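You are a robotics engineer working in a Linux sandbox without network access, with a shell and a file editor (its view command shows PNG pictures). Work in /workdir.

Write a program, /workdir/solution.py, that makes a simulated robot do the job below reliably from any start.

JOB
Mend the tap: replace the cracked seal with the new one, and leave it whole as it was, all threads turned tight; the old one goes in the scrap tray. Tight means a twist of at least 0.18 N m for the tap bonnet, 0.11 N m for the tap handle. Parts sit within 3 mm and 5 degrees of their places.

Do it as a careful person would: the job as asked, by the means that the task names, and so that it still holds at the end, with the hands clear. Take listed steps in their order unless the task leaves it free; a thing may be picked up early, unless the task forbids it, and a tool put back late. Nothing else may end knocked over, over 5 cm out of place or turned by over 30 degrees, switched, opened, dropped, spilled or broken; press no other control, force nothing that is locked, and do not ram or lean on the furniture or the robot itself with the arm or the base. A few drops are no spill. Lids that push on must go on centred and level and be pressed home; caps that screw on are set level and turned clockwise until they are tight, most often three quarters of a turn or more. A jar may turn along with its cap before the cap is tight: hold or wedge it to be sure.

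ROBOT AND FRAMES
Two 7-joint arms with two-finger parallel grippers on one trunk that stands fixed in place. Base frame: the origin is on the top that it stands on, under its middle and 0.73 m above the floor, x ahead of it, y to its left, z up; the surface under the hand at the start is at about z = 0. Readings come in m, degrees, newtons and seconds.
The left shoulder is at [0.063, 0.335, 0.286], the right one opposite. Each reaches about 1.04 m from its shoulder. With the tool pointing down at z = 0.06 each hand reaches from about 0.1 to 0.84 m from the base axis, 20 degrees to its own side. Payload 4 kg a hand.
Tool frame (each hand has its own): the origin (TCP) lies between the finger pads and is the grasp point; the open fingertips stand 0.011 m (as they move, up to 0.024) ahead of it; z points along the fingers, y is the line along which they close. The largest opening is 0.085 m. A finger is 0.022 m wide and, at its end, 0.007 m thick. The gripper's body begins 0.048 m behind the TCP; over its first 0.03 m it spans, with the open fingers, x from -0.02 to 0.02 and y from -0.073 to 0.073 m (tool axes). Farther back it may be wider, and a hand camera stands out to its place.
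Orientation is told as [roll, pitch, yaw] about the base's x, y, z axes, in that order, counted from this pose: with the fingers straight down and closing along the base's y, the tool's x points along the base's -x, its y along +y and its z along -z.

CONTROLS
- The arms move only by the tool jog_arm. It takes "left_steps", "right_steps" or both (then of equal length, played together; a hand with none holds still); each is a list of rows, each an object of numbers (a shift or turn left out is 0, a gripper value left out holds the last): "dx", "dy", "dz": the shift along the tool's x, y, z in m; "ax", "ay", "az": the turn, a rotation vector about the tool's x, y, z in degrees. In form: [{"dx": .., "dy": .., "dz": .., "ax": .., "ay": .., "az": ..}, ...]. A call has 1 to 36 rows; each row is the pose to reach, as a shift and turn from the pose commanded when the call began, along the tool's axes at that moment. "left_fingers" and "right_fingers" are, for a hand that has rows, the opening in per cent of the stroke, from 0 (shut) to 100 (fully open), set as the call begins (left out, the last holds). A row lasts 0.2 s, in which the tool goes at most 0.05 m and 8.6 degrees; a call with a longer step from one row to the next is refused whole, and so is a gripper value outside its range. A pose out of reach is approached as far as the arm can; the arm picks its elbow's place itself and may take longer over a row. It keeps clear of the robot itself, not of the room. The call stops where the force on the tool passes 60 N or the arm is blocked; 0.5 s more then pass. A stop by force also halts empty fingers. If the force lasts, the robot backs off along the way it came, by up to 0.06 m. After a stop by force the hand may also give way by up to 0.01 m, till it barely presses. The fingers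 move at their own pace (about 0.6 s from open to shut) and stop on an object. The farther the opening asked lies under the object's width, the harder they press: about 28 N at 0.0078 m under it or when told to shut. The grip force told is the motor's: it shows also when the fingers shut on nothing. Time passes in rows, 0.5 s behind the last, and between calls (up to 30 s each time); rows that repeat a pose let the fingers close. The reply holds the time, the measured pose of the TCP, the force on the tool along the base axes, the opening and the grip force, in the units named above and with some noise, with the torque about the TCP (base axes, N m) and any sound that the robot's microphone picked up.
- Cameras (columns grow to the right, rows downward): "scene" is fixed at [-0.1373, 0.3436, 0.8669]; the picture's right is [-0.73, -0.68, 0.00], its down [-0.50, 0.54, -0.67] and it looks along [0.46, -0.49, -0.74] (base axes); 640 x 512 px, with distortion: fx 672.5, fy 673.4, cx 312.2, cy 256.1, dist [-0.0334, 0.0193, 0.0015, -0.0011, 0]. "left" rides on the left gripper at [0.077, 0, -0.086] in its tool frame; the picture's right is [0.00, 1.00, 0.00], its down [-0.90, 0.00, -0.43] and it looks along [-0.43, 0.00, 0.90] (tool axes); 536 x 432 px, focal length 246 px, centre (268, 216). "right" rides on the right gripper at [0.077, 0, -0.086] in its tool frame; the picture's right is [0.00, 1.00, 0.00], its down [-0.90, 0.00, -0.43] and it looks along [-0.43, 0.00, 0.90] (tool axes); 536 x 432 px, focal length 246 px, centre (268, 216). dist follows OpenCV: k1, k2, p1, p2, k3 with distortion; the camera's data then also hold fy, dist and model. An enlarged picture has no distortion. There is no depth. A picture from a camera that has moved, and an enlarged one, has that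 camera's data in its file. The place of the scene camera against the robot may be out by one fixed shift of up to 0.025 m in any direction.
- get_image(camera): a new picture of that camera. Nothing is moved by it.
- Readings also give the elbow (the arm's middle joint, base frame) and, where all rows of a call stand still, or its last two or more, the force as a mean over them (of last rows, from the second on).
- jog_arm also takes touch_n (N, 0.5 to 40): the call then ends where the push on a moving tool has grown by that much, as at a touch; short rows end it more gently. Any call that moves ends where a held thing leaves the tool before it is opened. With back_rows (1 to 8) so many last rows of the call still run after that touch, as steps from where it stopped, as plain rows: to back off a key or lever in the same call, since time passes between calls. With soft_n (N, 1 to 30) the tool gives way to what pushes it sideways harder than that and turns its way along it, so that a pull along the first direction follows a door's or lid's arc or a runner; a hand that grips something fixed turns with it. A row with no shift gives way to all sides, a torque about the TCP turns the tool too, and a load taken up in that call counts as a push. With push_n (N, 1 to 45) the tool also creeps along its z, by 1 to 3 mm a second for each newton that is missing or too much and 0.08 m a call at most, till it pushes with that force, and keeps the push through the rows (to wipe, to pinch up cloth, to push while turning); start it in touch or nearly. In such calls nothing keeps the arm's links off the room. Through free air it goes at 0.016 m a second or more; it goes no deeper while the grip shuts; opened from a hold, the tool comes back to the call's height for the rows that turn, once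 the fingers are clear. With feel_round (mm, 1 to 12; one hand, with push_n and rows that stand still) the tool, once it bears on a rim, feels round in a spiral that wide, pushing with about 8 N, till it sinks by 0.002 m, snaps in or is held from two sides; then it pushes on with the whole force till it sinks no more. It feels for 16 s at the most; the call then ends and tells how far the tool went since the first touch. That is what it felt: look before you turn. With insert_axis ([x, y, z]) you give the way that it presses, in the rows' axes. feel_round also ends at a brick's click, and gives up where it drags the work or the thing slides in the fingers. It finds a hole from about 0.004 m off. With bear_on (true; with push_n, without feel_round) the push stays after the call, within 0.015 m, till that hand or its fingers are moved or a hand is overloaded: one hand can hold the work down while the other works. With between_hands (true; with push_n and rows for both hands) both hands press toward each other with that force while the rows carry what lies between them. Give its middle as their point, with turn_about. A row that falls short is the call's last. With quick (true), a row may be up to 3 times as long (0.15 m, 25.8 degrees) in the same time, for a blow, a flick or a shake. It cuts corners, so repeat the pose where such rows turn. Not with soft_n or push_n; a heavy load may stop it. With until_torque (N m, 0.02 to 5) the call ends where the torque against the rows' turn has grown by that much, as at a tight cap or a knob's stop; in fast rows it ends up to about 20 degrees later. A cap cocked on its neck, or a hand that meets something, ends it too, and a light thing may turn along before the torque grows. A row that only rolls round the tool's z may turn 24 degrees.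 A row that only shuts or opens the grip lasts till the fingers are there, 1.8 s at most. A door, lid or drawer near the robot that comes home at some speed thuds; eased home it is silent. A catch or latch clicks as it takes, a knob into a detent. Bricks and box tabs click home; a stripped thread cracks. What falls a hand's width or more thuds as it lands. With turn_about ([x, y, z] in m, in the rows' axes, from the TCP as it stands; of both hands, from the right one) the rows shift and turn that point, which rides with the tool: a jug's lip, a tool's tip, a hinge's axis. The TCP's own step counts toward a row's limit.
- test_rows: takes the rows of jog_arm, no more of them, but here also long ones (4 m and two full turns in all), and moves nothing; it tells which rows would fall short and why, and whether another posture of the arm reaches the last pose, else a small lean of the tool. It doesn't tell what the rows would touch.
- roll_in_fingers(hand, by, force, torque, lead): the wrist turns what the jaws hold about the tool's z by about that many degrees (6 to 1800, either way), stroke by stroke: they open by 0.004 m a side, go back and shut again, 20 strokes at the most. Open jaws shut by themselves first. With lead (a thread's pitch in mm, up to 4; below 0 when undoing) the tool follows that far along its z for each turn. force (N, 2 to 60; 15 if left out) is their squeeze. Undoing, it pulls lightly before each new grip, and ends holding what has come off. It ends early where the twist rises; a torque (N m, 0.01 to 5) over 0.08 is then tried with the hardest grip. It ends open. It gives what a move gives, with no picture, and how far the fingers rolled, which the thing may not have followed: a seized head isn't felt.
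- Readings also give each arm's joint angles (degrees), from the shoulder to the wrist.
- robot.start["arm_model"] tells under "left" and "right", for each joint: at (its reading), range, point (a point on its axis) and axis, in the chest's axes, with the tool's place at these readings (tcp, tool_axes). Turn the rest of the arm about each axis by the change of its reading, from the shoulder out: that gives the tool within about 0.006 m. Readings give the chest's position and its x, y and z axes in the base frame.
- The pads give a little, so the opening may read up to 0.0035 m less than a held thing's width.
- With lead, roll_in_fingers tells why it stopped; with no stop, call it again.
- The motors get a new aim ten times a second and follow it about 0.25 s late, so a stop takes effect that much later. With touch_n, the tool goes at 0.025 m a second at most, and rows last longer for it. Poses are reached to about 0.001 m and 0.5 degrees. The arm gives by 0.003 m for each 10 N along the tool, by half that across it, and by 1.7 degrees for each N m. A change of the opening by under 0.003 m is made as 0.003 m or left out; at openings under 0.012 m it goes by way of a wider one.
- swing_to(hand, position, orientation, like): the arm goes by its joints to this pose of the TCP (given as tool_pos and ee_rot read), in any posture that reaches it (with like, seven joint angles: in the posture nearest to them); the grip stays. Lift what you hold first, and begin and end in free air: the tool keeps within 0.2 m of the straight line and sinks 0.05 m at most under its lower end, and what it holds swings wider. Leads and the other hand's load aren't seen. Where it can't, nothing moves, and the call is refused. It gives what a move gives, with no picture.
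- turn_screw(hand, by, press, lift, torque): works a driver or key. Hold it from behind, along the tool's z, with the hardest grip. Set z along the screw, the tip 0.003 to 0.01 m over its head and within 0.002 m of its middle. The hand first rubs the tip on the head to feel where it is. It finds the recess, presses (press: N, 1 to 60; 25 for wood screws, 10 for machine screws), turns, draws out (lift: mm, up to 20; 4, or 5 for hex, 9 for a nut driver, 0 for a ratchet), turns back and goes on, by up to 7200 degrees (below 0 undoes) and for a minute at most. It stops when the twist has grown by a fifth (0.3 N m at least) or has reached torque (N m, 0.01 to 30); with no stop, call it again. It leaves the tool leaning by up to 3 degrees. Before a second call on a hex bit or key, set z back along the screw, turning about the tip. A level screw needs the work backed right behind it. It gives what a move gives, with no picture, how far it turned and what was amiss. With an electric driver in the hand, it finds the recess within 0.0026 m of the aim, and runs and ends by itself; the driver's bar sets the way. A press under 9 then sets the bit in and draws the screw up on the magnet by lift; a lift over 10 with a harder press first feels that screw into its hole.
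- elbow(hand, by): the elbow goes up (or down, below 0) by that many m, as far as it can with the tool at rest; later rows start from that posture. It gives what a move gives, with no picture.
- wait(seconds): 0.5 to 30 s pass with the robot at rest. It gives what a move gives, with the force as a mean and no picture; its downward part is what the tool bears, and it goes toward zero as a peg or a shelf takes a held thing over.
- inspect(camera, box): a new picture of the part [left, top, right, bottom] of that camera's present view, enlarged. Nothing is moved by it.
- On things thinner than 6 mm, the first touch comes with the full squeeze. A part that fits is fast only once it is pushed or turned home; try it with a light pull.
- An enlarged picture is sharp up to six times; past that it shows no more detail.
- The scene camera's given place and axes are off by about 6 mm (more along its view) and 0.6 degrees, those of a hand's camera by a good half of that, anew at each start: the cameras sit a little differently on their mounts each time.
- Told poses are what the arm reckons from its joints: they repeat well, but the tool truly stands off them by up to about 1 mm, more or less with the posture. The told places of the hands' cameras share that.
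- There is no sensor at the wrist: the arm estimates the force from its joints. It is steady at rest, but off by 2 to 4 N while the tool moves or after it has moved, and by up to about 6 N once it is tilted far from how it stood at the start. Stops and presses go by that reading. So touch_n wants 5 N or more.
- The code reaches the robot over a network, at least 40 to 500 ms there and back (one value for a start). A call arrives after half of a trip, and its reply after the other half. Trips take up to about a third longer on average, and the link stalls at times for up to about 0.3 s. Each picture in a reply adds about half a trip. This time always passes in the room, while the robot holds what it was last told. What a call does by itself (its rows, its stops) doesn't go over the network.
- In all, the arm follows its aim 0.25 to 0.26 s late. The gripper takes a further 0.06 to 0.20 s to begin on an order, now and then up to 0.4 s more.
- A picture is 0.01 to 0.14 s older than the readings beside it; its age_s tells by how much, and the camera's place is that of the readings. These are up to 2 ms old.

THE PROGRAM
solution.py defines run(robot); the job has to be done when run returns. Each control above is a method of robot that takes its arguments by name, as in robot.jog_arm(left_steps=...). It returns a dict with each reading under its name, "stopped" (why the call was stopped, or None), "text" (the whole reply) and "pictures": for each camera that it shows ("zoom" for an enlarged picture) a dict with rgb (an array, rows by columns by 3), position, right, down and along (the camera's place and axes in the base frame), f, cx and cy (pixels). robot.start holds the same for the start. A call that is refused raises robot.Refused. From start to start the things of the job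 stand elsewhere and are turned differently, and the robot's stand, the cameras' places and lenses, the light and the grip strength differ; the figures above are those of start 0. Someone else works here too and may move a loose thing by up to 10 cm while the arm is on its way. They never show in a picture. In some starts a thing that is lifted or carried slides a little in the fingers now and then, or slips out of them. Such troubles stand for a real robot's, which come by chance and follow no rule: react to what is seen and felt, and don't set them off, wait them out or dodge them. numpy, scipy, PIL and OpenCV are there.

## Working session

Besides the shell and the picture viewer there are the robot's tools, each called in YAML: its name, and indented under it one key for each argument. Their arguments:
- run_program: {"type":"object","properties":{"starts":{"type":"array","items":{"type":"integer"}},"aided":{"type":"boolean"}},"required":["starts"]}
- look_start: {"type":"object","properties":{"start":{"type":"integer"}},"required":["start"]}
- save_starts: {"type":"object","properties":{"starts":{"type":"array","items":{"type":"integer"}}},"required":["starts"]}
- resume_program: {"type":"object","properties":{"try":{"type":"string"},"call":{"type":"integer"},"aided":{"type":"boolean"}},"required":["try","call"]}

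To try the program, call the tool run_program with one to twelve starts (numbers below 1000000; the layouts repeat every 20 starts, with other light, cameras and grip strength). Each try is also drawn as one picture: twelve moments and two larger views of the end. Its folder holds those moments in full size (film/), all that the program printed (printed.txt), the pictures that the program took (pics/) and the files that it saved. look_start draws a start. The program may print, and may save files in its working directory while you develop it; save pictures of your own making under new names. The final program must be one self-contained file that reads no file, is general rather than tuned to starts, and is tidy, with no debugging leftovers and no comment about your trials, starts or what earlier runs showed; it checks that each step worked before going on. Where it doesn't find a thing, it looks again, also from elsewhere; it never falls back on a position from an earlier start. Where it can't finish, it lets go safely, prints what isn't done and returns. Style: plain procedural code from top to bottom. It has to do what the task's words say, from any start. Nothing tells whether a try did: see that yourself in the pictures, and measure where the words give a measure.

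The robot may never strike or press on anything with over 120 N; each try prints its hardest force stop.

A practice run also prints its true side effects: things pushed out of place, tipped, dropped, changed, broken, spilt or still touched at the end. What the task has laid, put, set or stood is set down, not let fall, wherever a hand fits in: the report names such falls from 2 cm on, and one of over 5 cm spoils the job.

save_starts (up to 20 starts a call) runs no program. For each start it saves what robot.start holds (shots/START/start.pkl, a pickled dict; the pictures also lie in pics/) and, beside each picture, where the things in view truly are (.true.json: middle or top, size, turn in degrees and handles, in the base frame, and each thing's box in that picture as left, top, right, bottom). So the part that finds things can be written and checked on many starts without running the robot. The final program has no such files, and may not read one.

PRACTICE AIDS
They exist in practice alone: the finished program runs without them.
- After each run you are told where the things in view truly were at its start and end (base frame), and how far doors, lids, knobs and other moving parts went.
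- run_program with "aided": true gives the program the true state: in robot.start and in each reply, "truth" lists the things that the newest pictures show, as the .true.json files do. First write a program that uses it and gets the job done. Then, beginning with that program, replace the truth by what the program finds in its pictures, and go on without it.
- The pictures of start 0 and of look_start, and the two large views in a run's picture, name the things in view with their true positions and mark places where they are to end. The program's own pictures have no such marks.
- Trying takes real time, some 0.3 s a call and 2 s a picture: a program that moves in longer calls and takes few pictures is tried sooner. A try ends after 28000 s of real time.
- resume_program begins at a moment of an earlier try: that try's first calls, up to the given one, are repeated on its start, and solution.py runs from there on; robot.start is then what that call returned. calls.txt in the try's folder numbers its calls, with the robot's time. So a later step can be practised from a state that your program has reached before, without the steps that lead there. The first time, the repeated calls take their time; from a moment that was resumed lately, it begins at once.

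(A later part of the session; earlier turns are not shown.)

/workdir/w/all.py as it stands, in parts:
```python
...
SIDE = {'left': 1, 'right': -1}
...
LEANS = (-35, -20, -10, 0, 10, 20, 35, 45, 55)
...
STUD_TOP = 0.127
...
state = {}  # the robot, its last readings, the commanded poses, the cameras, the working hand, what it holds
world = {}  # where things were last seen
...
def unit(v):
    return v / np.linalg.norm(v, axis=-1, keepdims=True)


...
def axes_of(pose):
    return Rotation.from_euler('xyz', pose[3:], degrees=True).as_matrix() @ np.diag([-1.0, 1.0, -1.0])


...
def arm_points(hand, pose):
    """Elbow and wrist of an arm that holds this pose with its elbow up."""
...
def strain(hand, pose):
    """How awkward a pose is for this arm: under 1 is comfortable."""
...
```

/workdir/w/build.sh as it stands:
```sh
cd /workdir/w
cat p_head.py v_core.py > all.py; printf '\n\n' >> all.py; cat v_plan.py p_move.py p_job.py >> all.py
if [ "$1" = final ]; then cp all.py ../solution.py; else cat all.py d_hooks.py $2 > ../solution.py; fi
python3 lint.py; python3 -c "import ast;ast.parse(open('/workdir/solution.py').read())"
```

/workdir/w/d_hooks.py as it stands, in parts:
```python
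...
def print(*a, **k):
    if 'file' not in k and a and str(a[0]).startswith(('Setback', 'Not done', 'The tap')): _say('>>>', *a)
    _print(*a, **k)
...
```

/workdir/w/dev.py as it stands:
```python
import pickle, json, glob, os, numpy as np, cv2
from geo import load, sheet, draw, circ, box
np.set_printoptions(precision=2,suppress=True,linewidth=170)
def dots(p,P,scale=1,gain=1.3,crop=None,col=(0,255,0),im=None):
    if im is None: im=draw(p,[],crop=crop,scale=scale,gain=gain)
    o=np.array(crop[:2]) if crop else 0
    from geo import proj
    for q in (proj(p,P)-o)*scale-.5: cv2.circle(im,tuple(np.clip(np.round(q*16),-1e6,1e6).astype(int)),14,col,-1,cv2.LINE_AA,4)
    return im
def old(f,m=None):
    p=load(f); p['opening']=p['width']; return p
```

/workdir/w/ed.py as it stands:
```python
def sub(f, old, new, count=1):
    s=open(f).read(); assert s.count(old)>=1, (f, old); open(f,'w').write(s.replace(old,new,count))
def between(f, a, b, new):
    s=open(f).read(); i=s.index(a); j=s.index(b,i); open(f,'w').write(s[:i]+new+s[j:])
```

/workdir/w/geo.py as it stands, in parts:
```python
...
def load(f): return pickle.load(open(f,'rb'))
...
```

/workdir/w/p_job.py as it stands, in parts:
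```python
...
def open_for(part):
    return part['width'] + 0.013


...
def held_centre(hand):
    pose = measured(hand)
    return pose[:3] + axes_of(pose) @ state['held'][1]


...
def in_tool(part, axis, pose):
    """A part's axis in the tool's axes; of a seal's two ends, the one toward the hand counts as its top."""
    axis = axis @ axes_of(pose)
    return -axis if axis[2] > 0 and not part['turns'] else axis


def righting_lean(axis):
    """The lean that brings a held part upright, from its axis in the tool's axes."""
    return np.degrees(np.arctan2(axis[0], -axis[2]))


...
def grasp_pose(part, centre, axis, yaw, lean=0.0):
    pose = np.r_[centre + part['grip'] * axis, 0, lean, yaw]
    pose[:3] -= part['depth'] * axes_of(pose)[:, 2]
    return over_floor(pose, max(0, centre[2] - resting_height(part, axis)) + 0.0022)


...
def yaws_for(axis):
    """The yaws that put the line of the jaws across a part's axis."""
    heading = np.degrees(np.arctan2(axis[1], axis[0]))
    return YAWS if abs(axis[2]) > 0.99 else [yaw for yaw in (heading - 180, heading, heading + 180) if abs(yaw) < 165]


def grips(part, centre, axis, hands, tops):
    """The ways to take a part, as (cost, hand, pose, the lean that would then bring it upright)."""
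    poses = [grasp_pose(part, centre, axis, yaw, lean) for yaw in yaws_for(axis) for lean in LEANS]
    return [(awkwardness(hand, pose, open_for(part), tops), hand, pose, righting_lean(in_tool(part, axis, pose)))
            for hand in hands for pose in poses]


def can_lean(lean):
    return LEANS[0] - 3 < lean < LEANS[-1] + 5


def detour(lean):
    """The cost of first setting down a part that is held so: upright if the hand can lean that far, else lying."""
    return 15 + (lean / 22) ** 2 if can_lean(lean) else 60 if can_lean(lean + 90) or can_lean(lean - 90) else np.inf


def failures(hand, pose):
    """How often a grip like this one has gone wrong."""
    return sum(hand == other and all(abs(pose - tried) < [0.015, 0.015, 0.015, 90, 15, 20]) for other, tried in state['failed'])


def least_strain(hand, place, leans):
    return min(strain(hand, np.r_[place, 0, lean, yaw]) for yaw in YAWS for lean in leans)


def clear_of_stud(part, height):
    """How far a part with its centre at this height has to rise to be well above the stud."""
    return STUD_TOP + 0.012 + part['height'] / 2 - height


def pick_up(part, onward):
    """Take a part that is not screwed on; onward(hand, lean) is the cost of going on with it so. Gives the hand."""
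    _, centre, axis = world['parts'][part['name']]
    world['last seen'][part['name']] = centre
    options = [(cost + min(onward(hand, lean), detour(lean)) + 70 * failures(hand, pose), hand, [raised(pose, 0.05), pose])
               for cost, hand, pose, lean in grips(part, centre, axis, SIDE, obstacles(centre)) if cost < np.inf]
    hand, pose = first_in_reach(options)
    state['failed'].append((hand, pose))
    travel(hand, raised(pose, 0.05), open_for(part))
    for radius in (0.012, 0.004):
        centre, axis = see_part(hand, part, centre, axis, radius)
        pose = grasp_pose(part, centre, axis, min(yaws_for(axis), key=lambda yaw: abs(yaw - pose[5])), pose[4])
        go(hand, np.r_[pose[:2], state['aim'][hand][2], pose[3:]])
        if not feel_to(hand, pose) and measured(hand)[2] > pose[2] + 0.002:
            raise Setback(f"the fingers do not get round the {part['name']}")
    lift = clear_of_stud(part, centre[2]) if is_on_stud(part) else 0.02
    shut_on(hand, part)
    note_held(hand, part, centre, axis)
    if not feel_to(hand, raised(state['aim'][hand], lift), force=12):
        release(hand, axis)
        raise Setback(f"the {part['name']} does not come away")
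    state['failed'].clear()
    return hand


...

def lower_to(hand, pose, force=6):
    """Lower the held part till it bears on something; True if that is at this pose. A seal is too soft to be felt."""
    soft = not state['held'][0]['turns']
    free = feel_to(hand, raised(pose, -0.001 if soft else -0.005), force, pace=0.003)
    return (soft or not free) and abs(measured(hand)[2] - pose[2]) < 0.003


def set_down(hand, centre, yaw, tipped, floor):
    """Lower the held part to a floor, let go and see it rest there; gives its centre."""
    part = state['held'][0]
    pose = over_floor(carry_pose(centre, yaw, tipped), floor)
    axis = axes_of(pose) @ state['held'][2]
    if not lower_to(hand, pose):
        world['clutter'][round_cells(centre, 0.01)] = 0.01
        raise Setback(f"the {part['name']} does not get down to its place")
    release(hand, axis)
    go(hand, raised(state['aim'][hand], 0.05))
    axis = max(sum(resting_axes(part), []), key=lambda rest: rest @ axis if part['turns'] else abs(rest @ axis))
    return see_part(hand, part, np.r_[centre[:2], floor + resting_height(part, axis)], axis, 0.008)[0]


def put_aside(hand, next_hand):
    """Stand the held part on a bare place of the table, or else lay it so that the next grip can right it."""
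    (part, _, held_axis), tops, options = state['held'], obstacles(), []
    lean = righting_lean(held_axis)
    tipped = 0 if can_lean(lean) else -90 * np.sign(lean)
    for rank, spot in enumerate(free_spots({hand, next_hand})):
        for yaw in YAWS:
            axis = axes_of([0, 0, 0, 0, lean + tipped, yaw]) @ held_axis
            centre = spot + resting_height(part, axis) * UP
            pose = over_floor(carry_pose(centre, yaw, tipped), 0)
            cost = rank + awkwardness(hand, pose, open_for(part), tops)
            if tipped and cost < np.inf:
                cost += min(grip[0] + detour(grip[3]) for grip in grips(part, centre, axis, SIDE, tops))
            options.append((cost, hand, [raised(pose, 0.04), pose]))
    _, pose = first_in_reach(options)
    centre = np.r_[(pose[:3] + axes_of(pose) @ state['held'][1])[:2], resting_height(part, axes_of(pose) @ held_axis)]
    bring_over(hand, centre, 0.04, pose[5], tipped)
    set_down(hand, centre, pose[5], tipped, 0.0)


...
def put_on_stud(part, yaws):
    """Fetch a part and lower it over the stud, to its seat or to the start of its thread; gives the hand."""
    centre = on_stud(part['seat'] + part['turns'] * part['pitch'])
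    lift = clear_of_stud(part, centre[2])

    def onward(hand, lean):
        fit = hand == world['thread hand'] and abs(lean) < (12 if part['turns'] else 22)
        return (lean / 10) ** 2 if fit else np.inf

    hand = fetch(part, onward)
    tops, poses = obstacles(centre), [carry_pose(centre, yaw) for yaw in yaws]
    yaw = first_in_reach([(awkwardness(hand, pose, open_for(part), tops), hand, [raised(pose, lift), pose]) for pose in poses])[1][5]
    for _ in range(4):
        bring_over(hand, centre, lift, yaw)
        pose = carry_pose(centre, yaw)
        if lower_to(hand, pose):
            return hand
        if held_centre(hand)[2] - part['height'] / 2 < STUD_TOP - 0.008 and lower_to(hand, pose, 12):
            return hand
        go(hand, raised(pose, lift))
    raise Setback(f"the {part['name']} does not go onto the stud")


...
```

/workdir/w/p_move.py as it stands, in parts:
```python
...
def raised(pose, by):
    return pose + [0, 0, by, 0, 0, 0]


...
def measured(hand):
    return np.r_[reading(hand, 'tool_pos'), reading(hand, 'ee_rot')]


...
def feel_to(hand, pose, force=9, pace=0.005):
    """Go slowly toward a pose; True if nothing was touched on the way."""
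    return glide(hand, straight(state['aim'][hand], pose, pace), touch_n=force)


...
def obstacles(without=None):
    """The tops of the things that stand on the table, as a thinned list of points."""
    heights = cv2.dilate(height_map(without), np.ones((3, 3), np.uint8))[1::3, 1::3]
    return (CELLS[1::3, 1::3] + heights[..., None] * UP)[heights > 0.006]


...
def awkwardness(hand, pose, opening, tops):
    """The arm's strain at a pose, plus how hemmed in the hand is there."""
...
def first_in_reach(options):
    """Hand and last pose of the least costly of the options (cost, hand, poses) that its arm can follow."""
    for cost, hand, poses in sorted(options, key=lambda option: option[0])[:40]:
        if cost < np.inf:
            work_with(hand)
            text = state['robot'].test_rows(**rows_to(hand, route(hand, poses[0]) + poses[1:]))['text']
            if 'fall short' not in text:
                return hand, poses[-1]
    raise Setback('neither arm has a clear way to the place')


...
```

```bash
cd /workdir/runs/027_start12; grep -v "jog" log.txt | cut -c1-220 | sed -n 1,110p
```

```text
 392.7 #146 STEP []
 392.7 #146 scrap_old_seal []
 392.7 #146 pick_up ['cracked seal']
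 392.7 #147 plan left [172.0, 129.0, 114.0] [0.0, 10.0, 0.0] cost 1.2
 396.9 #149 see cracked seal match 0.78 [169.6, 129.9, 91.5] [0.01, -0.0, 1.0] moved [0.7, 0.9, 0.0] err None 001_see_cracked_seal
 400.8 #152 see cracked seal match 0.80 [169.4, 129.7, 91.6] [0.01, -0.0, 1.0] moved [-0.1, -0.2, 0.1] err None 002_see_cracked_seal
 406.7 #157 held cracked seal match 0.89 [-0.0, -0.2, 21.8] [9.8, -0.2] was [-0.2, -0.0, 22.9] [9.4, -0.2] err None 003_held_cracked_seal
 406.7 #158 plan left [220.0, -162.0, 31.0] [0.0, 9.9, -15.0] cost 0.8
 410.9 #160 held cracked seal match 0.88 [0.8, -0.5, 21.8] [9.8, -0.2] was [-0.0, -0.2, 21.8] [9.8, -0.2] err None 004_held_cracked_seal
 412.1 #162 wide 005_wide_left
 412.1 #162 in_tray True [216.2, -160.8, 9.5]
 420.7 #166 see cracked seal match 0.96 [216.1, -160.6, 9.6] [-0.0, -0.0, 1.0] moved [-0.0, 0.1, 0.1] err None 006_see_cracked_seal
 420.7 #167 wide 007_wide_left
 420.7 #167 in_tray True [216.1, -160.6, 9.6]
 420.7 #167 STEP []
 420.7 #167 fit_new_seal []
 420.7 #167 put_on_stud ['new seal']
 420.7 #167 pick_up ['new seal']
 427.6 #170 plan right [100.0, 173.0, 27.0] [0.0, 0.0, -45.0] cost 0.7
 435.0 #172 see new seal match 0.96 [101.4, 173.1, 5.6] [0.0, -0.0, 1.0] moved [1.7, -0.1, 0.1] err None 008_see_new_seal
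 438.9 #175 see new seal match 0.96 [101.3, 173.4, 5.6] [0.01, -0.0, 1.0] moved [-0.1, 0.3, 0.0] err None 009_see_new_seal
 443.4 #180 held new seal match 0.91 [-1.2, -0.3, 21.4] [-0.8, 0.4] was [0.0, -0.0, 20.7] [-0.7, 0.3] err None 010_held_new_seal
 443.4 #181 plan right [169.0, 130.0, 113.0] [0.0, -0.8, 0.0] cost 0.9
 447.4 #183 held new seal match 0.89 [-1.3, 0.1, 21.8] [-0.9, 0.2] was [-1.2, -0.3, 21.4] [-0.8, 0.4] err None 011_held_new_seal
 454.2 #186 check_seated ['right', 'new seal']
 456.2 #189 stud new seal match 0.83 over seat [-0.8, 0.0, -0.3] err None 012_stud_new_seal
 456.2 #189 STEP ['bonnet']
 456.2 #190 plan right [170.0, 130.0, 106.0] [0.0, 0.0, 30.0] cost 4.5
 456.2 #190 put_on_stud ['bonnet']
 456.2 #190 pick_up ['bonnet']
 456.2 #191   test right hand would fall short: row 5, 6 (row 5: the arm would meet the other arm; short by 0.1 m and 0.0 degrees; another posture of
 456.2 #192   test right hand would fall short: row 3 (row 3: the arm would meet the other arm; short by 0.06 m and 37.0 degrees; another posture of 
 456.2 #193 plan right [177.0, 276.0, 27.0] [0.0, 0.0, -150.0] cost 1.3
 465.1 #196 see bonnet match 0.00 [176.5, 276.2, 11.5] [0.0, -0.0, 1.0] moved [0.0, 0.0, 0.0] err None 013_see_bonnet
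 465.1 #196 >>> Setback: the bonnet is not where it should be.
 465.1 #196 free_the_hand []
 468.5 #197 look_for ['bonnet']
 474.7 #199 wide 014_wide_right
 478.9 #201 wide 015_wide_left
 480.8 #203 wide 016_wide_right
 482.8 #205 wide 017_wide_left
 482.8 #205 peaks [([356.0, 78.0], 0.36), ([384.0, 192.0], 0.29), ([372.0, 220.0], 0.14), ([-60.0, 328.0], 0.1)]
 482.8 #205 identify ['bonnet']
 487.4 #207 plan right [356.0, 78.0, 130.0] [0.0, 0.0, 0.0] cost 0.0
 491.3 #209 see bonnet match 0.60 [360.9, 74.0, 11.6] [0.01, -0.0, 1.0] moved [4.9, -4.0, 0.1] err None 018_see_bonnet
 491.3 #209 see bonnet match 0.48 [365.4, 74.0, 17.1] [-1.0, 0.0, -0.0] moved [9.4, -4.0, -0.0] err None 019_see_bonnet
 491.3 #209 see bonnet match 0.74 [359.4, 74.0, 11.5] [-0.0, 0.0, -1.0] moved [3.4, -4.0, 0.0] err None 020_see_bonnet
 491.3 #209 see bonnet match 0.74 [359.6, 74.0, 11.1] [-0.01, 0.0, -1.0] moved [0.1, -0.0, -0.4] err None 021_see_bonnet
 491.3 #210 plan right [356.0, 78.0, 130.0] [0.0, 0.0, 0.0] cost 2.0
 495.8 #212 see bonnet match 0.60 [361.0, 74.0, 11.6] [0.0, 0.0, 1.0] moved [5.0, -4.0, 0.1] err None 022_see_bonnet
 495.8 #212 see bonnet match 0.51 [374.8, 70.3, 17.1] [-0.98, 0.18, -0.0] moved [18.8, -7.7, -0.0] err None 023_see_bonnet
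 495.8 #212 see bonnet match 0.78 [359.4, 74.1, 11.5] [-0.01, -0.0, -1.0] moved [3.4, -3.9, 0.0] err None 024_see_bonnet
 495.8 #212 see bonnet match 0.79 [359.5, 74.0, 11.2] [-0.01, -0.0, -1.0] moved [0.1, -0.0, -0.3] err None 025_see_bonnet
 495.8 #213 plan right [356.0, 78.0, 130.0] [0.0, 0.0, -75.0] cost 0.6
 502.1 #215 see bonnet match 0.66 [359.9, 73.2, 11.5] [0.0, -0.01, 1.0] moved [3.9, -4.8, 0.0] err None 026_see_bonnet
 502.1 #215 see bonnet match 0.52 [357.2, 77.2, 17.1] [-0.98, 0.18, -0.0] moved [1.2, -0.8, 0.0] err None 027_see_bonnet
 502.1 #215 see bonnet match 0.74 [359.4, 74.6, 11.5] [-0.0, 0.0, -1.0] moved [3.4, -3.4, 0.0] err None 028_see_bonnet
 502.1 #215 see bonnet match 0.77 [359.5, 74.3, 10.8] [-0.01, 0.0, -1.0] moved [0.0, -0.3, -0.7] err None 029_see_bonnet
 502.1 #215 see bonnet match 0.60 [360.8, 74.0, 11.6] [0.01, -0.0, 1.0] moved [-0.1, 0.0, 0.1] err None 030_see_bonnet
 502.1 #215 see bonnet match 0.62 [360.8, 74.0, 11.6] [0.01, 0.0, 1.0] moved [-0.1, 0.0, 0.1] err None 031_see_bonnet
 502.1 #215 see bonnet match 0.70 [359.9, 73.2, 11.6] [0.01, -0.0, 1.0] moved [-1.0, -0.8, 0.0] err None 032_see_bonnet
 502.1 #215 see bonnet match 0.47 [365.4, 73.9, 17.1] [-1.0, 0.0, -0.0] moved [0.0, -0.0, -0.0] err None 033_see_bonnet
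 502.1 #215 see bonnet match 0.50 [365.5, 74.0, 17.1] [-1.0, 0.03, -0.0] moved [0.1, 0.0, -0.0] err None 034_see_bonnet
 502.1 #215 see bonnet match 0.49 [365.7, 74.2, 17.1] [-1.0, -0.04, 0.0] moved [0.2, 0.2, 0.0] err None 035_see_bonnet
 502.1 #215 see bonnet match 0.73 [359.4, 74.0, 11.5] [-0.01, 0.0, -1.0] moved [-0.0, 0.0, 0.0] err None 036_see_bonnet
 502.1 #215 see bonnet match 0.79 [359.4, 74.1, 11.5] [-0.01, -0.0, -1.0] moved [0.0, 0.1, 0.0] err None 037_see_bonnet
 502.1 #215 see bonnet match 0.75 [359.4, 74.6, 11.5] [-0.01, 0.0, -1.0] moved [-0.0, 0.6, 0.0] err None 038_see_bonnet
 502.1 #215 see bonnet match 0.62 [360.8, 74.0, 11.6] [0.01, 0.0, 1.0] moved [-0.1, -0.0, 0.1] err None 039_see_bonnet
 502.1 #215 see bonnet match 0.61 [360.9, 74.0, 11.6] [0.01, 0.0, 1.0] moved [-0.1, -0.0, 0.1] err None 040_see_bonnet
 502.1 #215 see bonnet match 0.71 [359.9, 73.1, 11.6] [0.01, -0.0, 1.0] moved [-1.0, -0.9, 0.0] err None 041_see_bonnet
 502.1 #215 see bonnet match 0.46 [375.1, 71.1, 17.1] [-0.99, 0.15, -0.0] moved [0.3, 0.8, -0.0] err None 042_see_bonnet
 502.1 #215 see bonnet match 0.45 [375.2, 70.5, 17.1] [-0.99, 0.14, -0.01] moved [0.4, 0.2, 0.0] err None 043_see_bonnet
 502.1 #215 see bonnet match 0.40 [374.7, 71.2, 17.1] [-0.99, 0.17, -0.01] moved [-0.1, 0.9, -0.0] err None 044_see_bonnet
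 502.1 #215 see bonnet match 0.75 [359.4, 74.0, 11.5] [-0.01, 0.0, -1.0] moved [-0.0, -0.1, -0.0] err None 045_see_bonnet
 502.1 #215 see bonnet match 0.78 [359.4, 74.1, 11.5] [-0.01, -0.0, -1.0] moved [-0.0, -0.0, 0.0] err None 046_see_bonnet
 502.1 #215 see bonnet match 0.74 [359.4, 74.6, 11.5] [-0.01, 0.0, -1.0] moved [-0.1, 0.6, 0.0] err None 047_see_bonnet
 502.1 #215 see bonnet match 0.59 [360.8, 74.0, 11.6] [0.01, -0.01, 1.0] moved [0.9, 0.9, 0.1] err None 048_see_bonnet
 502.1 #215 see bonnet match 0.59 [360.9, 74.1, 11.6] [0.01, -0.0, 1.0] moved [0.9, 0.9, 0.1] err None 049_see_bonnet
 502.1 #215 see bonnet match 0.68 [359.9, 73.2, 11.6] [0.01, -0.01, 1.0] moved [-0.0, 0.0, 0.0] err None 050_see_bonnet
 502.1 #215 see bonnet match 0.42 [357.9, 75.6, 17.1] [-0.96, 0.27, -0.0] moved [0.7, -1.6, -0.0] err None 051_see_bonnet
 502.1 #215 see bonnet match 0.39 [358.0, 75.8, 17.1] [-0.98, 0.22, 0.0] moved [0.8, -1.4, 0.0] err None 052_see_bonnet
 502.1 #215 see bonnet match 0.50 [357.1, 77.3, 17.1] [-0.98, 0.19, -0.0] moved [-0.0, 0.1, -0.0] err None 053_see_bonnet
 502.1 #215 see bonnet match 0.75 [359.4, 74.0, 11.5] [-0.01, 0.0, -1.0] moved [-0.0, -0.6, -0.0] err None 054_see_bonnet
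 502.1 #215 see bonnet match 0.77 [359.4, 74.1, 11.5] [-0.01, -0.0, -1.0] moved [0.0, -0.6, -0.0] err None 055_see_bonnet
 502.1 #215 see bonnet match 0.75 [359.4, 74.6, 11.5] [-0.01, 0.0, -1.0] moved [-0.0, 0.0, 0.0] err None 056_see_bonnet
 502.1 #216 plan right [170.0, 130.0, 106.0] [0.0, 0.0, 30.0] cost 4.5
 502.1 #216 put_on_stud ['bonnet']
 502.1 #216 pick_up ['bonnet']
 502.1 #217   test right hand would fall short: row 4 (row 4: joint 6 at its end (1 is at the shoulder); short by 0.0 m and 5.0 degrees; another post
 502.1 #218 plan right [364.0, 82.0, 28.0] [0.0, -35.0, -120.0] cost 64.3
 513.0 #222 see bonnet match 0.63 [359.3, 74.0, 11.6] [0.0, 0.0, -1.0] moved [-0.1, 0.0, 0.1] err None 057_see_bonnet
 517.1 #225 see bonnet match 0.72 [359.3, 73.8, 11.5] [-0.0, 0.0, -1.0] moved [0.0, -0.2, -0.1] err None 058_see_bonnet
 521.8 #230 held bonnet match 0.72 [2.4, -0.1, 18.3] [32.8, -0.3] was [2.0, -0.0, 18.9] [32.8, -0.3] err ([-0.8, 0.7, 0.1], 'tilt', 180) 059_held_bonnet
 521.8 #230 put_aside ['right', 'right']
 521.8 #230 peaks [([176.0, 276.0], 0.31), ([360.0, 74.0], 0.31), ([248.0, -14.0], 0.28), ([402.0, 102.0], 0.28), ([226.0, 282.0], 0.25), ([438.0, 138.0], 0.24)]
 521.8 #231   test right hand would fall short: row 3, 4, 5 (row 3: the arm would meet the other arm; short by 0.004 m and 0.0 degrees; another postu
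 521.8 #232 plan right [212.0, 274.0, 26.0] [0.0, 55.1, -150.0] cost 45.4
 534.1 #239 held bonnet match 0.70 [2.4, -0.6, 21.5] [34.9, -0.4] was [2.4, -0.1, 18.3] [32.8, -0.3] err ([2.4, 1.7, -2.0], 'tilt', 90) 060_held_bonnet
 536.0 #241 held bonnet match 0.70 [2.3, -0.3, 21.7] [34.9, -0.1] was [2.4, -0.6, 21.5] [34.9, -0.4] err ([1.8, 0.8, -1.8], 'tilt', 93) 061_held_bonnet
 541.1 #243 >>> Setback: the bonnet does not get down to its place.
 541.1 #243 free_the_hand []
 544.1 #245 held bonnet match 0.62 [2.4, -0.3, 21.7] [35.1, -0.2] was [2.3, -0.3, 21.7] [34.9, -0.1] err ([1.9, 1.2, -2.6], 'tilt', 92) 062_held_bonnet
 544.1 #245 put_aside ['right', 'right']
 544.1 #245 peaks [([360.0, 74.0], 0.31), ([248.0, -14.0], 0.28), ([402.0, 102.0], 0.28), ([154.0, 266.0], 0.24), ([438.0, 138.0], 0.24), ([326.0, 34.0], 0.18)]
 544.1 #246 plan right [344.0, 64.0, 29.0] [0.0, 52.2, -150.0] cost 38.3
 557.9 #255 held bonnet match 0.70 [2.4, -0.2, 21.5] [35.0, -0.1] was [2.4, -0.3, 21.7] [35.1, -0.2] err ([1.8, 1.1, -2.0], 'tilt', 93) 063_held_bonnet
 565.1 #260 see bonnet match 0.76 [361.1, 68.3, 17.1] [0.87, 0.5, -0.0] moved [1.1, -5.7, -0.0] err ([1.1, 0.3, 0.1], 'tilt', 90) 064_see_bonnet
 565.1 #260 look_for ['bonnet']
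 579.7 #269 wide 065_wide_right
 583.5 #271 wide 066_wide_left
```

View /workdir/runs/027_start12/film.png

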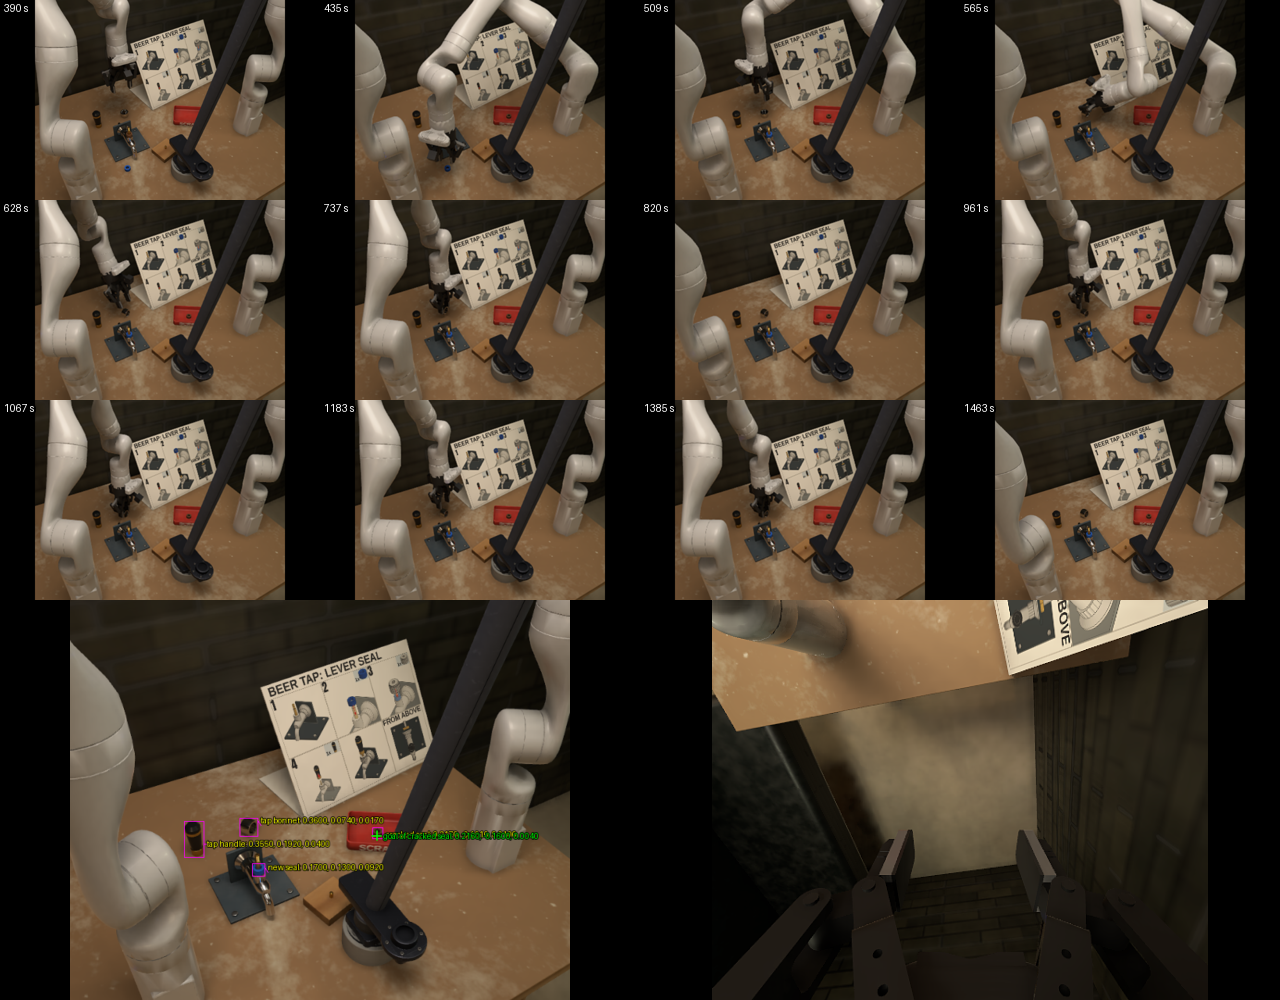

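```bash
cd /workdir/runs/027_start12; grep -n "" log.txt | awk -F: '$1>0' | grep -E "^[0-9]+: *5(3[0-9]|4[0-1])\." | cut -c1-240; grep -v "jog" log.txt | grep -v "see bonnet" | cut -c1-200 | sed -n 68,125p
```

```text
150: 532.6 #238   jog r travel 4 [212.3, 273.6, 65.3] [0.0, 55.1, -149.9] F [-0.4, -0.9, -1.2] Tz 0.17 w 34.8 35.7 el 0.53  
151: 534.1 #239 held bonnet match 0.70 [2.4, -0.6, 21.5] [34.9, -0.4] was [2.4, -0.1, 18.3] [32.8, -0.3] err ([2.4, 1.7, -2.0], 'tilt', 90) 060_held_bonnet
152: 534.1 #240   jog r bring_ove 2 [209.9, 272.3, 68.6] [0.2, 52.4, -149.7] F [0.3, -0.2, -0.8] Tz 0.11 w 34.8 35.8 el 0.54  
153: 536.0 #241 held bonnet match 0.70 [2.3, -0.3, 21.7] [34.9, -0.1] was [2.4, -0.6, 21.5] [34.9, -0.4] err ([1.8, 0.8, -1.8], 'tilt', 93) 061_held_bonnet
154: 536.0 #242   jog r bring_ove 2 [209.9, 272.3, 68.5] [0.2, 52.5, -149.7] F [0.3, -0.1, -0.9] Tz 0.11 w 34.8 35.6 el 0.54  
155: 537.3 #243   jog r feel_to 16 [210.1, 272.9, 26.8] [-0.1, 53.1, -150.1] F [0.1, -0.3, 1.7] Tz 0.16 w 34.8 35.8 el 0.5  
156: 541.1 #243 >>> Setback: the bonnet does not get down to its place.
157: 541.1 #243 free_the_hand []
158: 541.1 #244   jog r feel_to 12 [210.9, 272.6, 83.7] [0.1, 52.6, -149.9] F [-0.2, -0.8, -1.5] Tz 0.17 w 34.8 35.9 el 0.55  
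 585.5 #273 wide 067_wide_right
 587.4 #275 wide 068_wide_left
 587.4 #275 peaks [([364.0, 72.0], 0.65), ([384.0, 192.0], 0.36), ([372.0, 220.0], 0.16), ([418.0, -94.0], 0.11)]
 587.4 #275 identify ['bonnet']
 591.7 #277 plan right [364.0, 72.0, 130.0] [0.0, 0.0, 0.0] cost 0.4
 595.8 #280 plan right [364.0, 72.0, 130.0] [0.0, 0.0, 0.0] cost 2.4
 599.7 #283 plan right [364.0, 72.0, 130.0] [0.0, 0.0, -75.0] cost 0.6
 606.9 #286 plan right [170.0, 130.0, 106.0] [0.0, 0.0, 30.0] cost 4.5
 606.9 #286 put_on_stud ['bonnet']
 606.9 #286 pick_up ['bonnet']
 606.9 #287   test right hand would fall short: row 4, 5 (row 4: joint 6 at its end (1 is at the shoulder); short by 0.0 m and 8.0 degrees; another p
 617.2 #289    swing_to right [0.05, -0.33, 0.71] [279.8, -550.1, 420.4] [-34.6, -0.9, 10.4, 86.6, 0.3, 93.9, 125.1] 
 623.0 #290 plan left [364.0, 71.0, 32.0] [0.0, 20.0, 29.9] cost 61.9
 636.9 #300 held bonnet match 0.64 [-0.1, 0.1, 17.0] [-54.0, 0.0] was [0.3, 0.0, 16.1] [-54.0, 0.1] err ([0.3, 0.2, -0.5], 'tilt', 90) 104_held_bonnet
 636.9 #300 put_aside ['left', 'right']
 636.9 #300 peaks [([360.0, 74.0], 0.31), ([248.0, -14.0], 0.28), ([402.0, 102.0], 0.28), ([438.0, 138.0], 0.24), ([326.0, 34.0], 0.18), ([342.0, 122.0], 0.17)]
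 636.9 #301 plan left [365.0, 77.0, 33.0] [0.0, 19.5, 30.0] cost 26.1
 641.8 #303 held bonnet match 0.65 [0.3, -0.1, 16.7] [-54.0, -0.1] was [-0.1, 0.1, 17.0] [-54.0, 0.0] err ([-0.6, 0.2, -1.1], 'tilt', 90) 105_held_bonnet
 649.7 #308 pick_up ['bonnet']
 654.9 #310   test right hand would fall short: row 4, 5 (row 4: joint 6 at its end (1 is at the shoulder); short by 0.0 m and 13.0 degrees; another 
 654.9 #311 plan left [360.0, 74.0, 33.0] [0.0, 0.0, 30.2] cost 60.9
 669.3 #321 held bonnet match 0.71 [0.4, 0.2, 16.2] [-57.3, -0.2] was [0.3, -0.0, 16.3] [-57.3, -0.1] err ([-0.5, -0.4, 0.6], 'tilt', 90) 109_held_bonnet
 669.3 #321 put_aside ['left', 'right']
 669.3 #321 peaks [([360.0, 74.0], 0.31), ([248.0, -14.0], 0.28), ([402.0, 102.0], 0.28), ([438.0, 138.0], 0.24), ([326.0, 34.0], 0.18), ([342.0, 122.0], 0.17)]
 669.3 #322 plan left [360.0, 74.0, 33.0] [0.0, -0.2, 30.0] cost 25.8
 674.1 #324 held bonnet match 0.71 [0.1, -0.1, 16.2] [-57.3, -0.2] was [0.4, 0.2, 16.2] [-57.3, -0.2] err ([-0.1, -0.2, 1.0], 'tilt', 90) 110_held_bonnet
 681.3 #329 pick_up ['bonnet']
 686.3 #331   test right hand would fall short: row 4, 5 (row 4: joint 6 at its end (1 is at the shoulder); short by 0.001 m and 13.0 degrees; anothe
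 686.3 #332 plan left [360.0, 74.0, 33.0] [0.0, 0.0, 29.7] cost 60.7
 700.8 #342 held bonnet match 0.73 [0.8, 0.0, 16.0] [-57.3, 0.2] was [0.0, 0.0, 16.1] [-57.3, 0.4] err ([-0.4, 0.2, 0.9], 'tilt', 90) 114_held_bonnet
 700.8 #342 put_aside ['left', 'right']
 700.8 #342 peaks [([360.0, 74.0], 0.31), ([248.0, -14.0], 0.28), ([402.0, 102.0], 0.28), ([438.0, 138.0], 0.24), ([326.0, 34.0], 0.18), ([342.0, 122.0], 0.17)]
 700.8 #343 plan left [361.0, 74.0, 33.0] [0.0, 0.2, 30.0] cost 25.7
 705.2 #345 held bonnet match 0.68 [0.9, -0.2, 15.8] [-57.3, 0.3] was [0.8, 0.0, 16.0] [-57.3, 0.2] err ([-1.0, 0.2, 0.2], 'tilt', 90) 115_held_bonnet
 713.0 #350 pick_up ['bonnet']
 718.1 #352   test right hand would fall short: row 4, 5 (row 4: joint 6 at its end (1 is at the shoulder); short by 0.0 m and 13.0 degrees; another 
 718.1 #353 plan left [361.0, 74.0, 33.0] [0.0, 0.0, 29.9] cost 60.8
 732.8 #363 held bonnet match 0.75 [-0.1, -0.1, 16.1] [-57.3, 0.0] was [0.2, 0.0, 16.2] [-57.3, 0.2] err ([-1.0, -0.3, 0.3], 'tilt', 90) 119_held_bonnet
 732.8 #363 put_aside ['left', 'right']
 732.8 #363 peaks [([360.0, 74.0], 0.31), ([248.0, -14.0], 0.28), ([402.0, 102.0], 0.28), ([438.0, 138.0], 0.24), ([326.0, 34.0], 0.18), ([342.0, 122.0], 0.17)]
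 732.8 #364 plan left [360.0, 74.0, 33.0] [0.0, -0.3, 30.0] cost 25.7
 738.1 #366 held bonnet match 0.75 [-0.4, 0.2, 16.1] [-57.3, 0.0] was [-0.1, -0.1, 16.1] [-57.3, 0.0] err ([-0.3, 0.2, 0.2], 'tilt', 90) 120_held_bonnet
 745.2 #371 pick_up ['bonnet']
 750.4 #373   test right hand would fall short: row 4, 5 (row 4: joint 6 at its end (1 is at the shoulder); short by 0.001 m and 13.0 degrees; anothe
 750.4 #374 plan left [360.0, 73.0, 33.0] [0.0, 0.0, 30.1] cost 60.9
 766.5 #385 held bonnet match 0.71 [0.8, -0.4, 15.8] [-57.3, -0.0] was [0.9, 0.0, 16.1] [-57.3, -0.0] err ([-0.6, 0.2, 1.2], 'tilt', 90) 124_held_bonnet
 766.5 #385 put_aside ['left', 'right']
 766.5 #385 peaks [([360.0, 74.0], 0.31), ([248.0, -14.0], 0.28), ([402.0, 102.0], 0.28), ([438.0, 138.0], 0.24), ([326.0, 34.0], 0.18), ([342.0, 122.0], 0.17)]
 766.5 #386 plan left [361.0, 75.0, 33.0] [0.0, -0.0, 30.0] cost 25.7
 771.9 #388 held bonnet match 0.71 [0.7, -0.0, 16.1] [-57.3, -0.1] was [0.8, -0.4, 15.8] [-57.3, -0.0] err ([-0.8, 0.2, 0.1], 'tilt', 90) 125_held_bonnet
 779.0 #393 >>> Setback: there is no good hold on the bonnet.
 779.0 #393 free_the_hand []
 786.9 #396 plan right [170.0, 130.0, 106.0] [0.0, 0.0, 30.0] cost 4.5
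 786.9 #396 put_on_stud ['bonnet']
 786.9 #396 pick_up ['bonnet']
 786.9 #397   test right hand would fall short: row 4, 5 (row 4: joint 6 at its end (1 is at the shoulder); short by 0.0 m and 13.0 degrees; another 
 786.9 #398 plan left [360.0, 74.0, 33.0] [0.0, 0.0, 30.1] cost 60.8
 802.1 #408 held bonnet match 0.75 [-0.3, -0.1, 16.1] [-57.3, -0.2] was [0.0, 0.0, 16.0] [-57.3, -0.0] err ([-0.6, 0.2, 0.1], 'tilt', 90) 129_held_bonnet
```

```bash
cd /workdir/w; cat > t20.py <<'E'
import sys; exec(open('/workdir/w/all.py').read())
from dev import *
S=load(sorted(glob.glob('../shots/*/start.pkl'))[0])
for j in S['arm_model']['right']['joints'] if 'joints' in S['arm_model']['right'] else S['arm_model']['right']: print(j)
for pose in ([.36,.074,.03,0,-35,-150],[.364,.082,.028,0,-35,-120],[.364,.082,.078,0,-35,-120],[.364,.082,.028,0,-35,-135],[.364,.082,.028,0,-35,-105],[.36,.074,.08,0,-35,-150]):
    pose=np.array(pose,float); e,w=arm_points('right',pose)
    print(pose, np.degrees(np.arccos(axes_of(pose)[:,2]@unit(w-e))), strain('right',pose))
E
python3 t20.py; grep -n "test right" ../runs/027_start12/log.txt | head -8 | cut -c1-200; grep -A14 "#218 plan" ../runs/027_start12/log.txt | cut -c1-200; grep -n "joint angles" ../runs/027_start12/calls.txt | head -2
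```

```text
at
range
point
axis
slides
tcp
tool_axes
[   0.36    0.07    0.03    0.    -35.   -150.  ] 95.9507825253647 3.53099173553719
[   0.36    0.08    0.03    0.    -35.   -120.  ] 102.0279184662423 3.975538651837616
[   0.36    0.08    0.08    0.    -35.   -120.  ] 106.61091850780613 4.25632651722752
[   0.36    0.08    0.03    0.    -35.   -135.  ] 101.62016875870695 3.977477689441274
[   0.36    0.08    0.03    0.    -35.   -105.  ] 98.89767257269166 3.3208066543210055
[   0.36    0.07    0.08    0.    -35.   -150.  ] 100.55464421638993 3.53099173553719
58: 456.2 #191   test right hand would fall short: row 5, 6 (row 5: the arm would meet the other arm; short by 0.1 m and 0.0 degrees; another posture of
59: 456.2 #192   test right hand would fall short: row 3 (row 3: the arm would meet the other arm; short by 0.06 m and 37.0 degrees; another posture of 
127: 502.1 #217   test right hand would fall short: row 4 (row 4: joint 6 at its end (1 is at the shoulder); short by 0.0 m and 5.0 degrees; another post
143: 521.8 #231   test right hand would fall short: row 3, 4, 5 (row 3: the arm would meet the other arm; short by 0.004 m and 0.0 degrees; another postu
238: 606.9 #287   test right hand would fall short: row 4, 5 (row 4: joint 6 at its end (1 is at the shoulder); short by 0.0 m and 8.0 degrees; another p
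264: 654.9 #310   test right hand would fall short: row 4, 5 (row 4: joint 6 at its end (1 is at the shoulder); short by 0.0 m and 13.0 degrees; another 
288: 686.3 #331   test right hand would fall short: row 4, 5 (row 4: joint 6 at its end (1 is at the shoulder); short by 0.001 m and 13.0 degrees; anothe
312: 718.1 #352   test right hand would fall short: row 4, 5 (row 4: joint 6 at its end (1 is at the shoulder); short by 0.0 m and 13.0 degrees; another 
 502.1 #218 plan right [364.0, 82.0, 28.0] [0.0, -35.0, -120.0] cost 64.3
 502.1 #219   jog r travel 4 [360.7, 80.9, 100.6] [0.2, -7.0, -100.8] F [1.2, -0.4, 0.3] Tz -0.03 w 47.3 0.0 el 0.59  
 510.2 #220   jog r travel 4 [363.9, 81.6, 78.8] [0.1, -17.8, -120.2] F [0.6, -0.6, 0.2] Tz 0.08 w 47.3 0.2 el 0.54  
 511.6 #221   jog r travel 4 [364.1, 82.1, 78.6] [0.0, -35.0, -119.8] F [0.4, 0.1, -0.6] Tz -0.07 w 46.8 0.1 el 0.44  
 513.0 #222 see bonnet match 0.63 [359.3, 74.0, 11.6] [0.0, 0.0, -1.0] moved [-0.1, 0.0, 0.1] err None 057_see_bonnet
 513.0 #223   jog r pick_up 2 [364.1, 81.9, 78.4] [0.0, -35.0, -119.8] F [0.5, 0.1, -0.8] Tz -0.08 w 46.8 0.1 el 0.44  
 514.3 #224   jog r feel_to 11 [363.8, 81.8, 27.7] [0.0, -35.0, -119.8] F [-0.7, -0.3, 0.3] Tz 0.15 w 46.8 0.0 el 0.41  
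 517.1 #225 see bonnet match 0.72 [359.3, 73.8, 11.5] [-0.0, 0.0, -1.0] moved [0.0, -0.2, -0.1] err None 058_see_bonnet
 517.1 #226   jog r pick_up 2 [363.8, 81.9, 28.1] [0.0, -35.0, -119.8] F [-0.7, -0.2, 0.3] Tz 0.16 w 46.8 0.0 el 0.41  
 518.3 #227   jog r feel_to 1 [364.0, 81.7, 28.1] [0.0, -35.0, -120.3] F [-0.2, -0.3, -0.1] Tz 0.08 w 47.3 0.1 el 0.41  
 519.1 #228   jog r set_finge 1 [364.1, 81.7, 28.1] [0.0, -35.0, -120.3] F [0.0, -0.2, -0.6] Tz 0.12 w 34.8 35.4 el 0.41  
 520.4 #229   jog r feel_to 4 [363.6, 82.0, 48.4] [0.0, -34.9, -120.3] F [0.7, 0.5, -0.9] Tz -0.28 w 34.8 35.8 el 0.42  
 521.8 #230 held bonnet match 0.72 [2.4, -0.1, 18.3] [32.8, -0.3] was [2.0, -0.0, 18.9] [32.8, -0.3] err ([-0.8, 0.7, 0.1], 'tilt', 180) 059_held_bonnet
 521.8 #230 put_aside ['right', 'right']
 521.8 #230 peaks [([176.0, 276.0], 0.31), ([360.0, 74.0], 0.31), ([248.0, -14.0], 0.28), ([402.0, 102.0], 0.28), ([226.0, 282.0], 0.25), ([438.0, 138.0], 0.24)]
```

```bash
cd /workdir/w; python3 - <<'E'
from ed import *
between('p_job.py','def lower_to(','def set_down(','''def lower_to(hand, pose, force=6):
    """Lower the held part till it bears on something; gives how far over the pose. A seal is too soft to be felt."""
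    feel_to(hand, raised(pose, -0.005 if state['held'][0]['turns'] else -0.001), force, pace=0.003)
    return measured(hand)[2] - pose[2]


''')
sub('p_job.py',"""    if not lower_to(hand, pose):
        world['clutter']""","""    if lower_to(hand, pose) > 0.003:
        world['clutter']""")
sub('p_job.py',"""        if lower_to(hand, pose):
            return hand
        if held_centre(hand)[2] - part['height'] / 2 < STUD_TOP - 0.008 and lower_to(hand, pose, 12):
            return hand
""","""        short = lower_to(hand, pose)
        if 0.003 < short < lift - 0.02:
            short = lower_to(hand, pose, 12)
        if abs(short) < 0.003:
            return hand
""")
between('p_job.py','def grips(','def can_lean(','''def failures(hand, pose):
    """How often a pose like this one was out of reach or gave no hold."""
    return sum(hand == other and all(abs(pose - tried) < [0.03, 0.03, 0.015, 90, 15, 20])
               for other, tried in state['failed'])


def grips(part, centre, axis, tops):
    """The ways to take a part, as (cost, hand, pose, the lean that would then bring it upright)."""
    poses = [grasp_pose(part, centre, axis, yaw, lean) for yaw in yaws_for(axis) for lean in LEANS]
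    return [(awkwardness(hand, pose, open_for(part), tops) + 70 * failures(hand, pose), hand, pose,
             righting_lean(in_tool(part, axis, pose))) for hand in SIDE for pose in poses]


''')
between('p_job.py','def failures(hand, pose):\n    """How often a grip','def least_strain(','')
sub('p_job.py',"detour(lean)) + 70 * failures(hand, pose), hand,","detour(lean)), hand,")
sub('p_job.py',"grips(part, centre, axis, SIDE, obstacles(centre))","grips(part, centre, axis, obstacles(centre))")
sub('p_job.py',"grips(part, centre, axis, SIDE, tops))","grips(part, centre, axis, tops))")
sub('p_job.py',"state['failed'].clear()","state['failed'].pop()")
sub('p_move.py',"""                return hand, poses[-1]
""","""                return hand, poses[-1]
            state['failed'].append((hand, poses[-1]))
""")
E
sh build.sh x e22.py; grep -n "def failures" -A5 p_job.py
```

```text
undefined set() unused {None} long [823, 1218] lines 1394
214:def failures(hand, pose):
215-    """How often a pose like this one was out of reach or gave no hold."""
216-    return sum(hand == other and all(abs(pose - tried) < [0.03, 0.03, 0.015, 90, 15, 20])
217-               for other, tried in state['failed'])
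218-
219-
```

resume_program:
  try: "025_start12"
  call: 205
  aided: true

```text
start 12: the program ran to its end; ended at 889 s after 303 calls; force stops 0; side effects: none; picture: runs/028_start12/film.png
truly, at the start (base frame, m): new seal middle [0.102, 0.173, 0.006], turned 116.0 degrees; tap bonnet middle [0.17, 0.13, 0.089], turned -90.0 degrees; tap handle middle [0.17, 0.13, 0.154], turned -90.0 degrees; drip scrap top [0.216, -0.16, 0.004], turned -123.0 degrees; leaflet middle [0.455, -0.241, 0.133], turned -82.0 degrees
truly, at the end (base frame, m): tap bonnet middle [0.17, 0.13, 0.089], turned 22.0 degrees; tap handle middle [0.17, 0.13, 0.154], turned -81.0 degrees; cracked seal middle [0.216, -0.161, 0.01], turned -105.0 degrees; drip scrap top [0.216, -0.16, 0.004], turned -123.0 degrees; tap spares carton middle [0.46, 0.55, 0.028], turned -98.0 degrees
Setback: the bonnet is not where it should be.
688 stopped in row 5 (right hand): the torque grew by the amount asked; the commanded pose is now the me []
859 stopped in row 8 (right hand): the torque grew by the amount asked; the commanded pose is now the me []
The tap: steps left 0
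```

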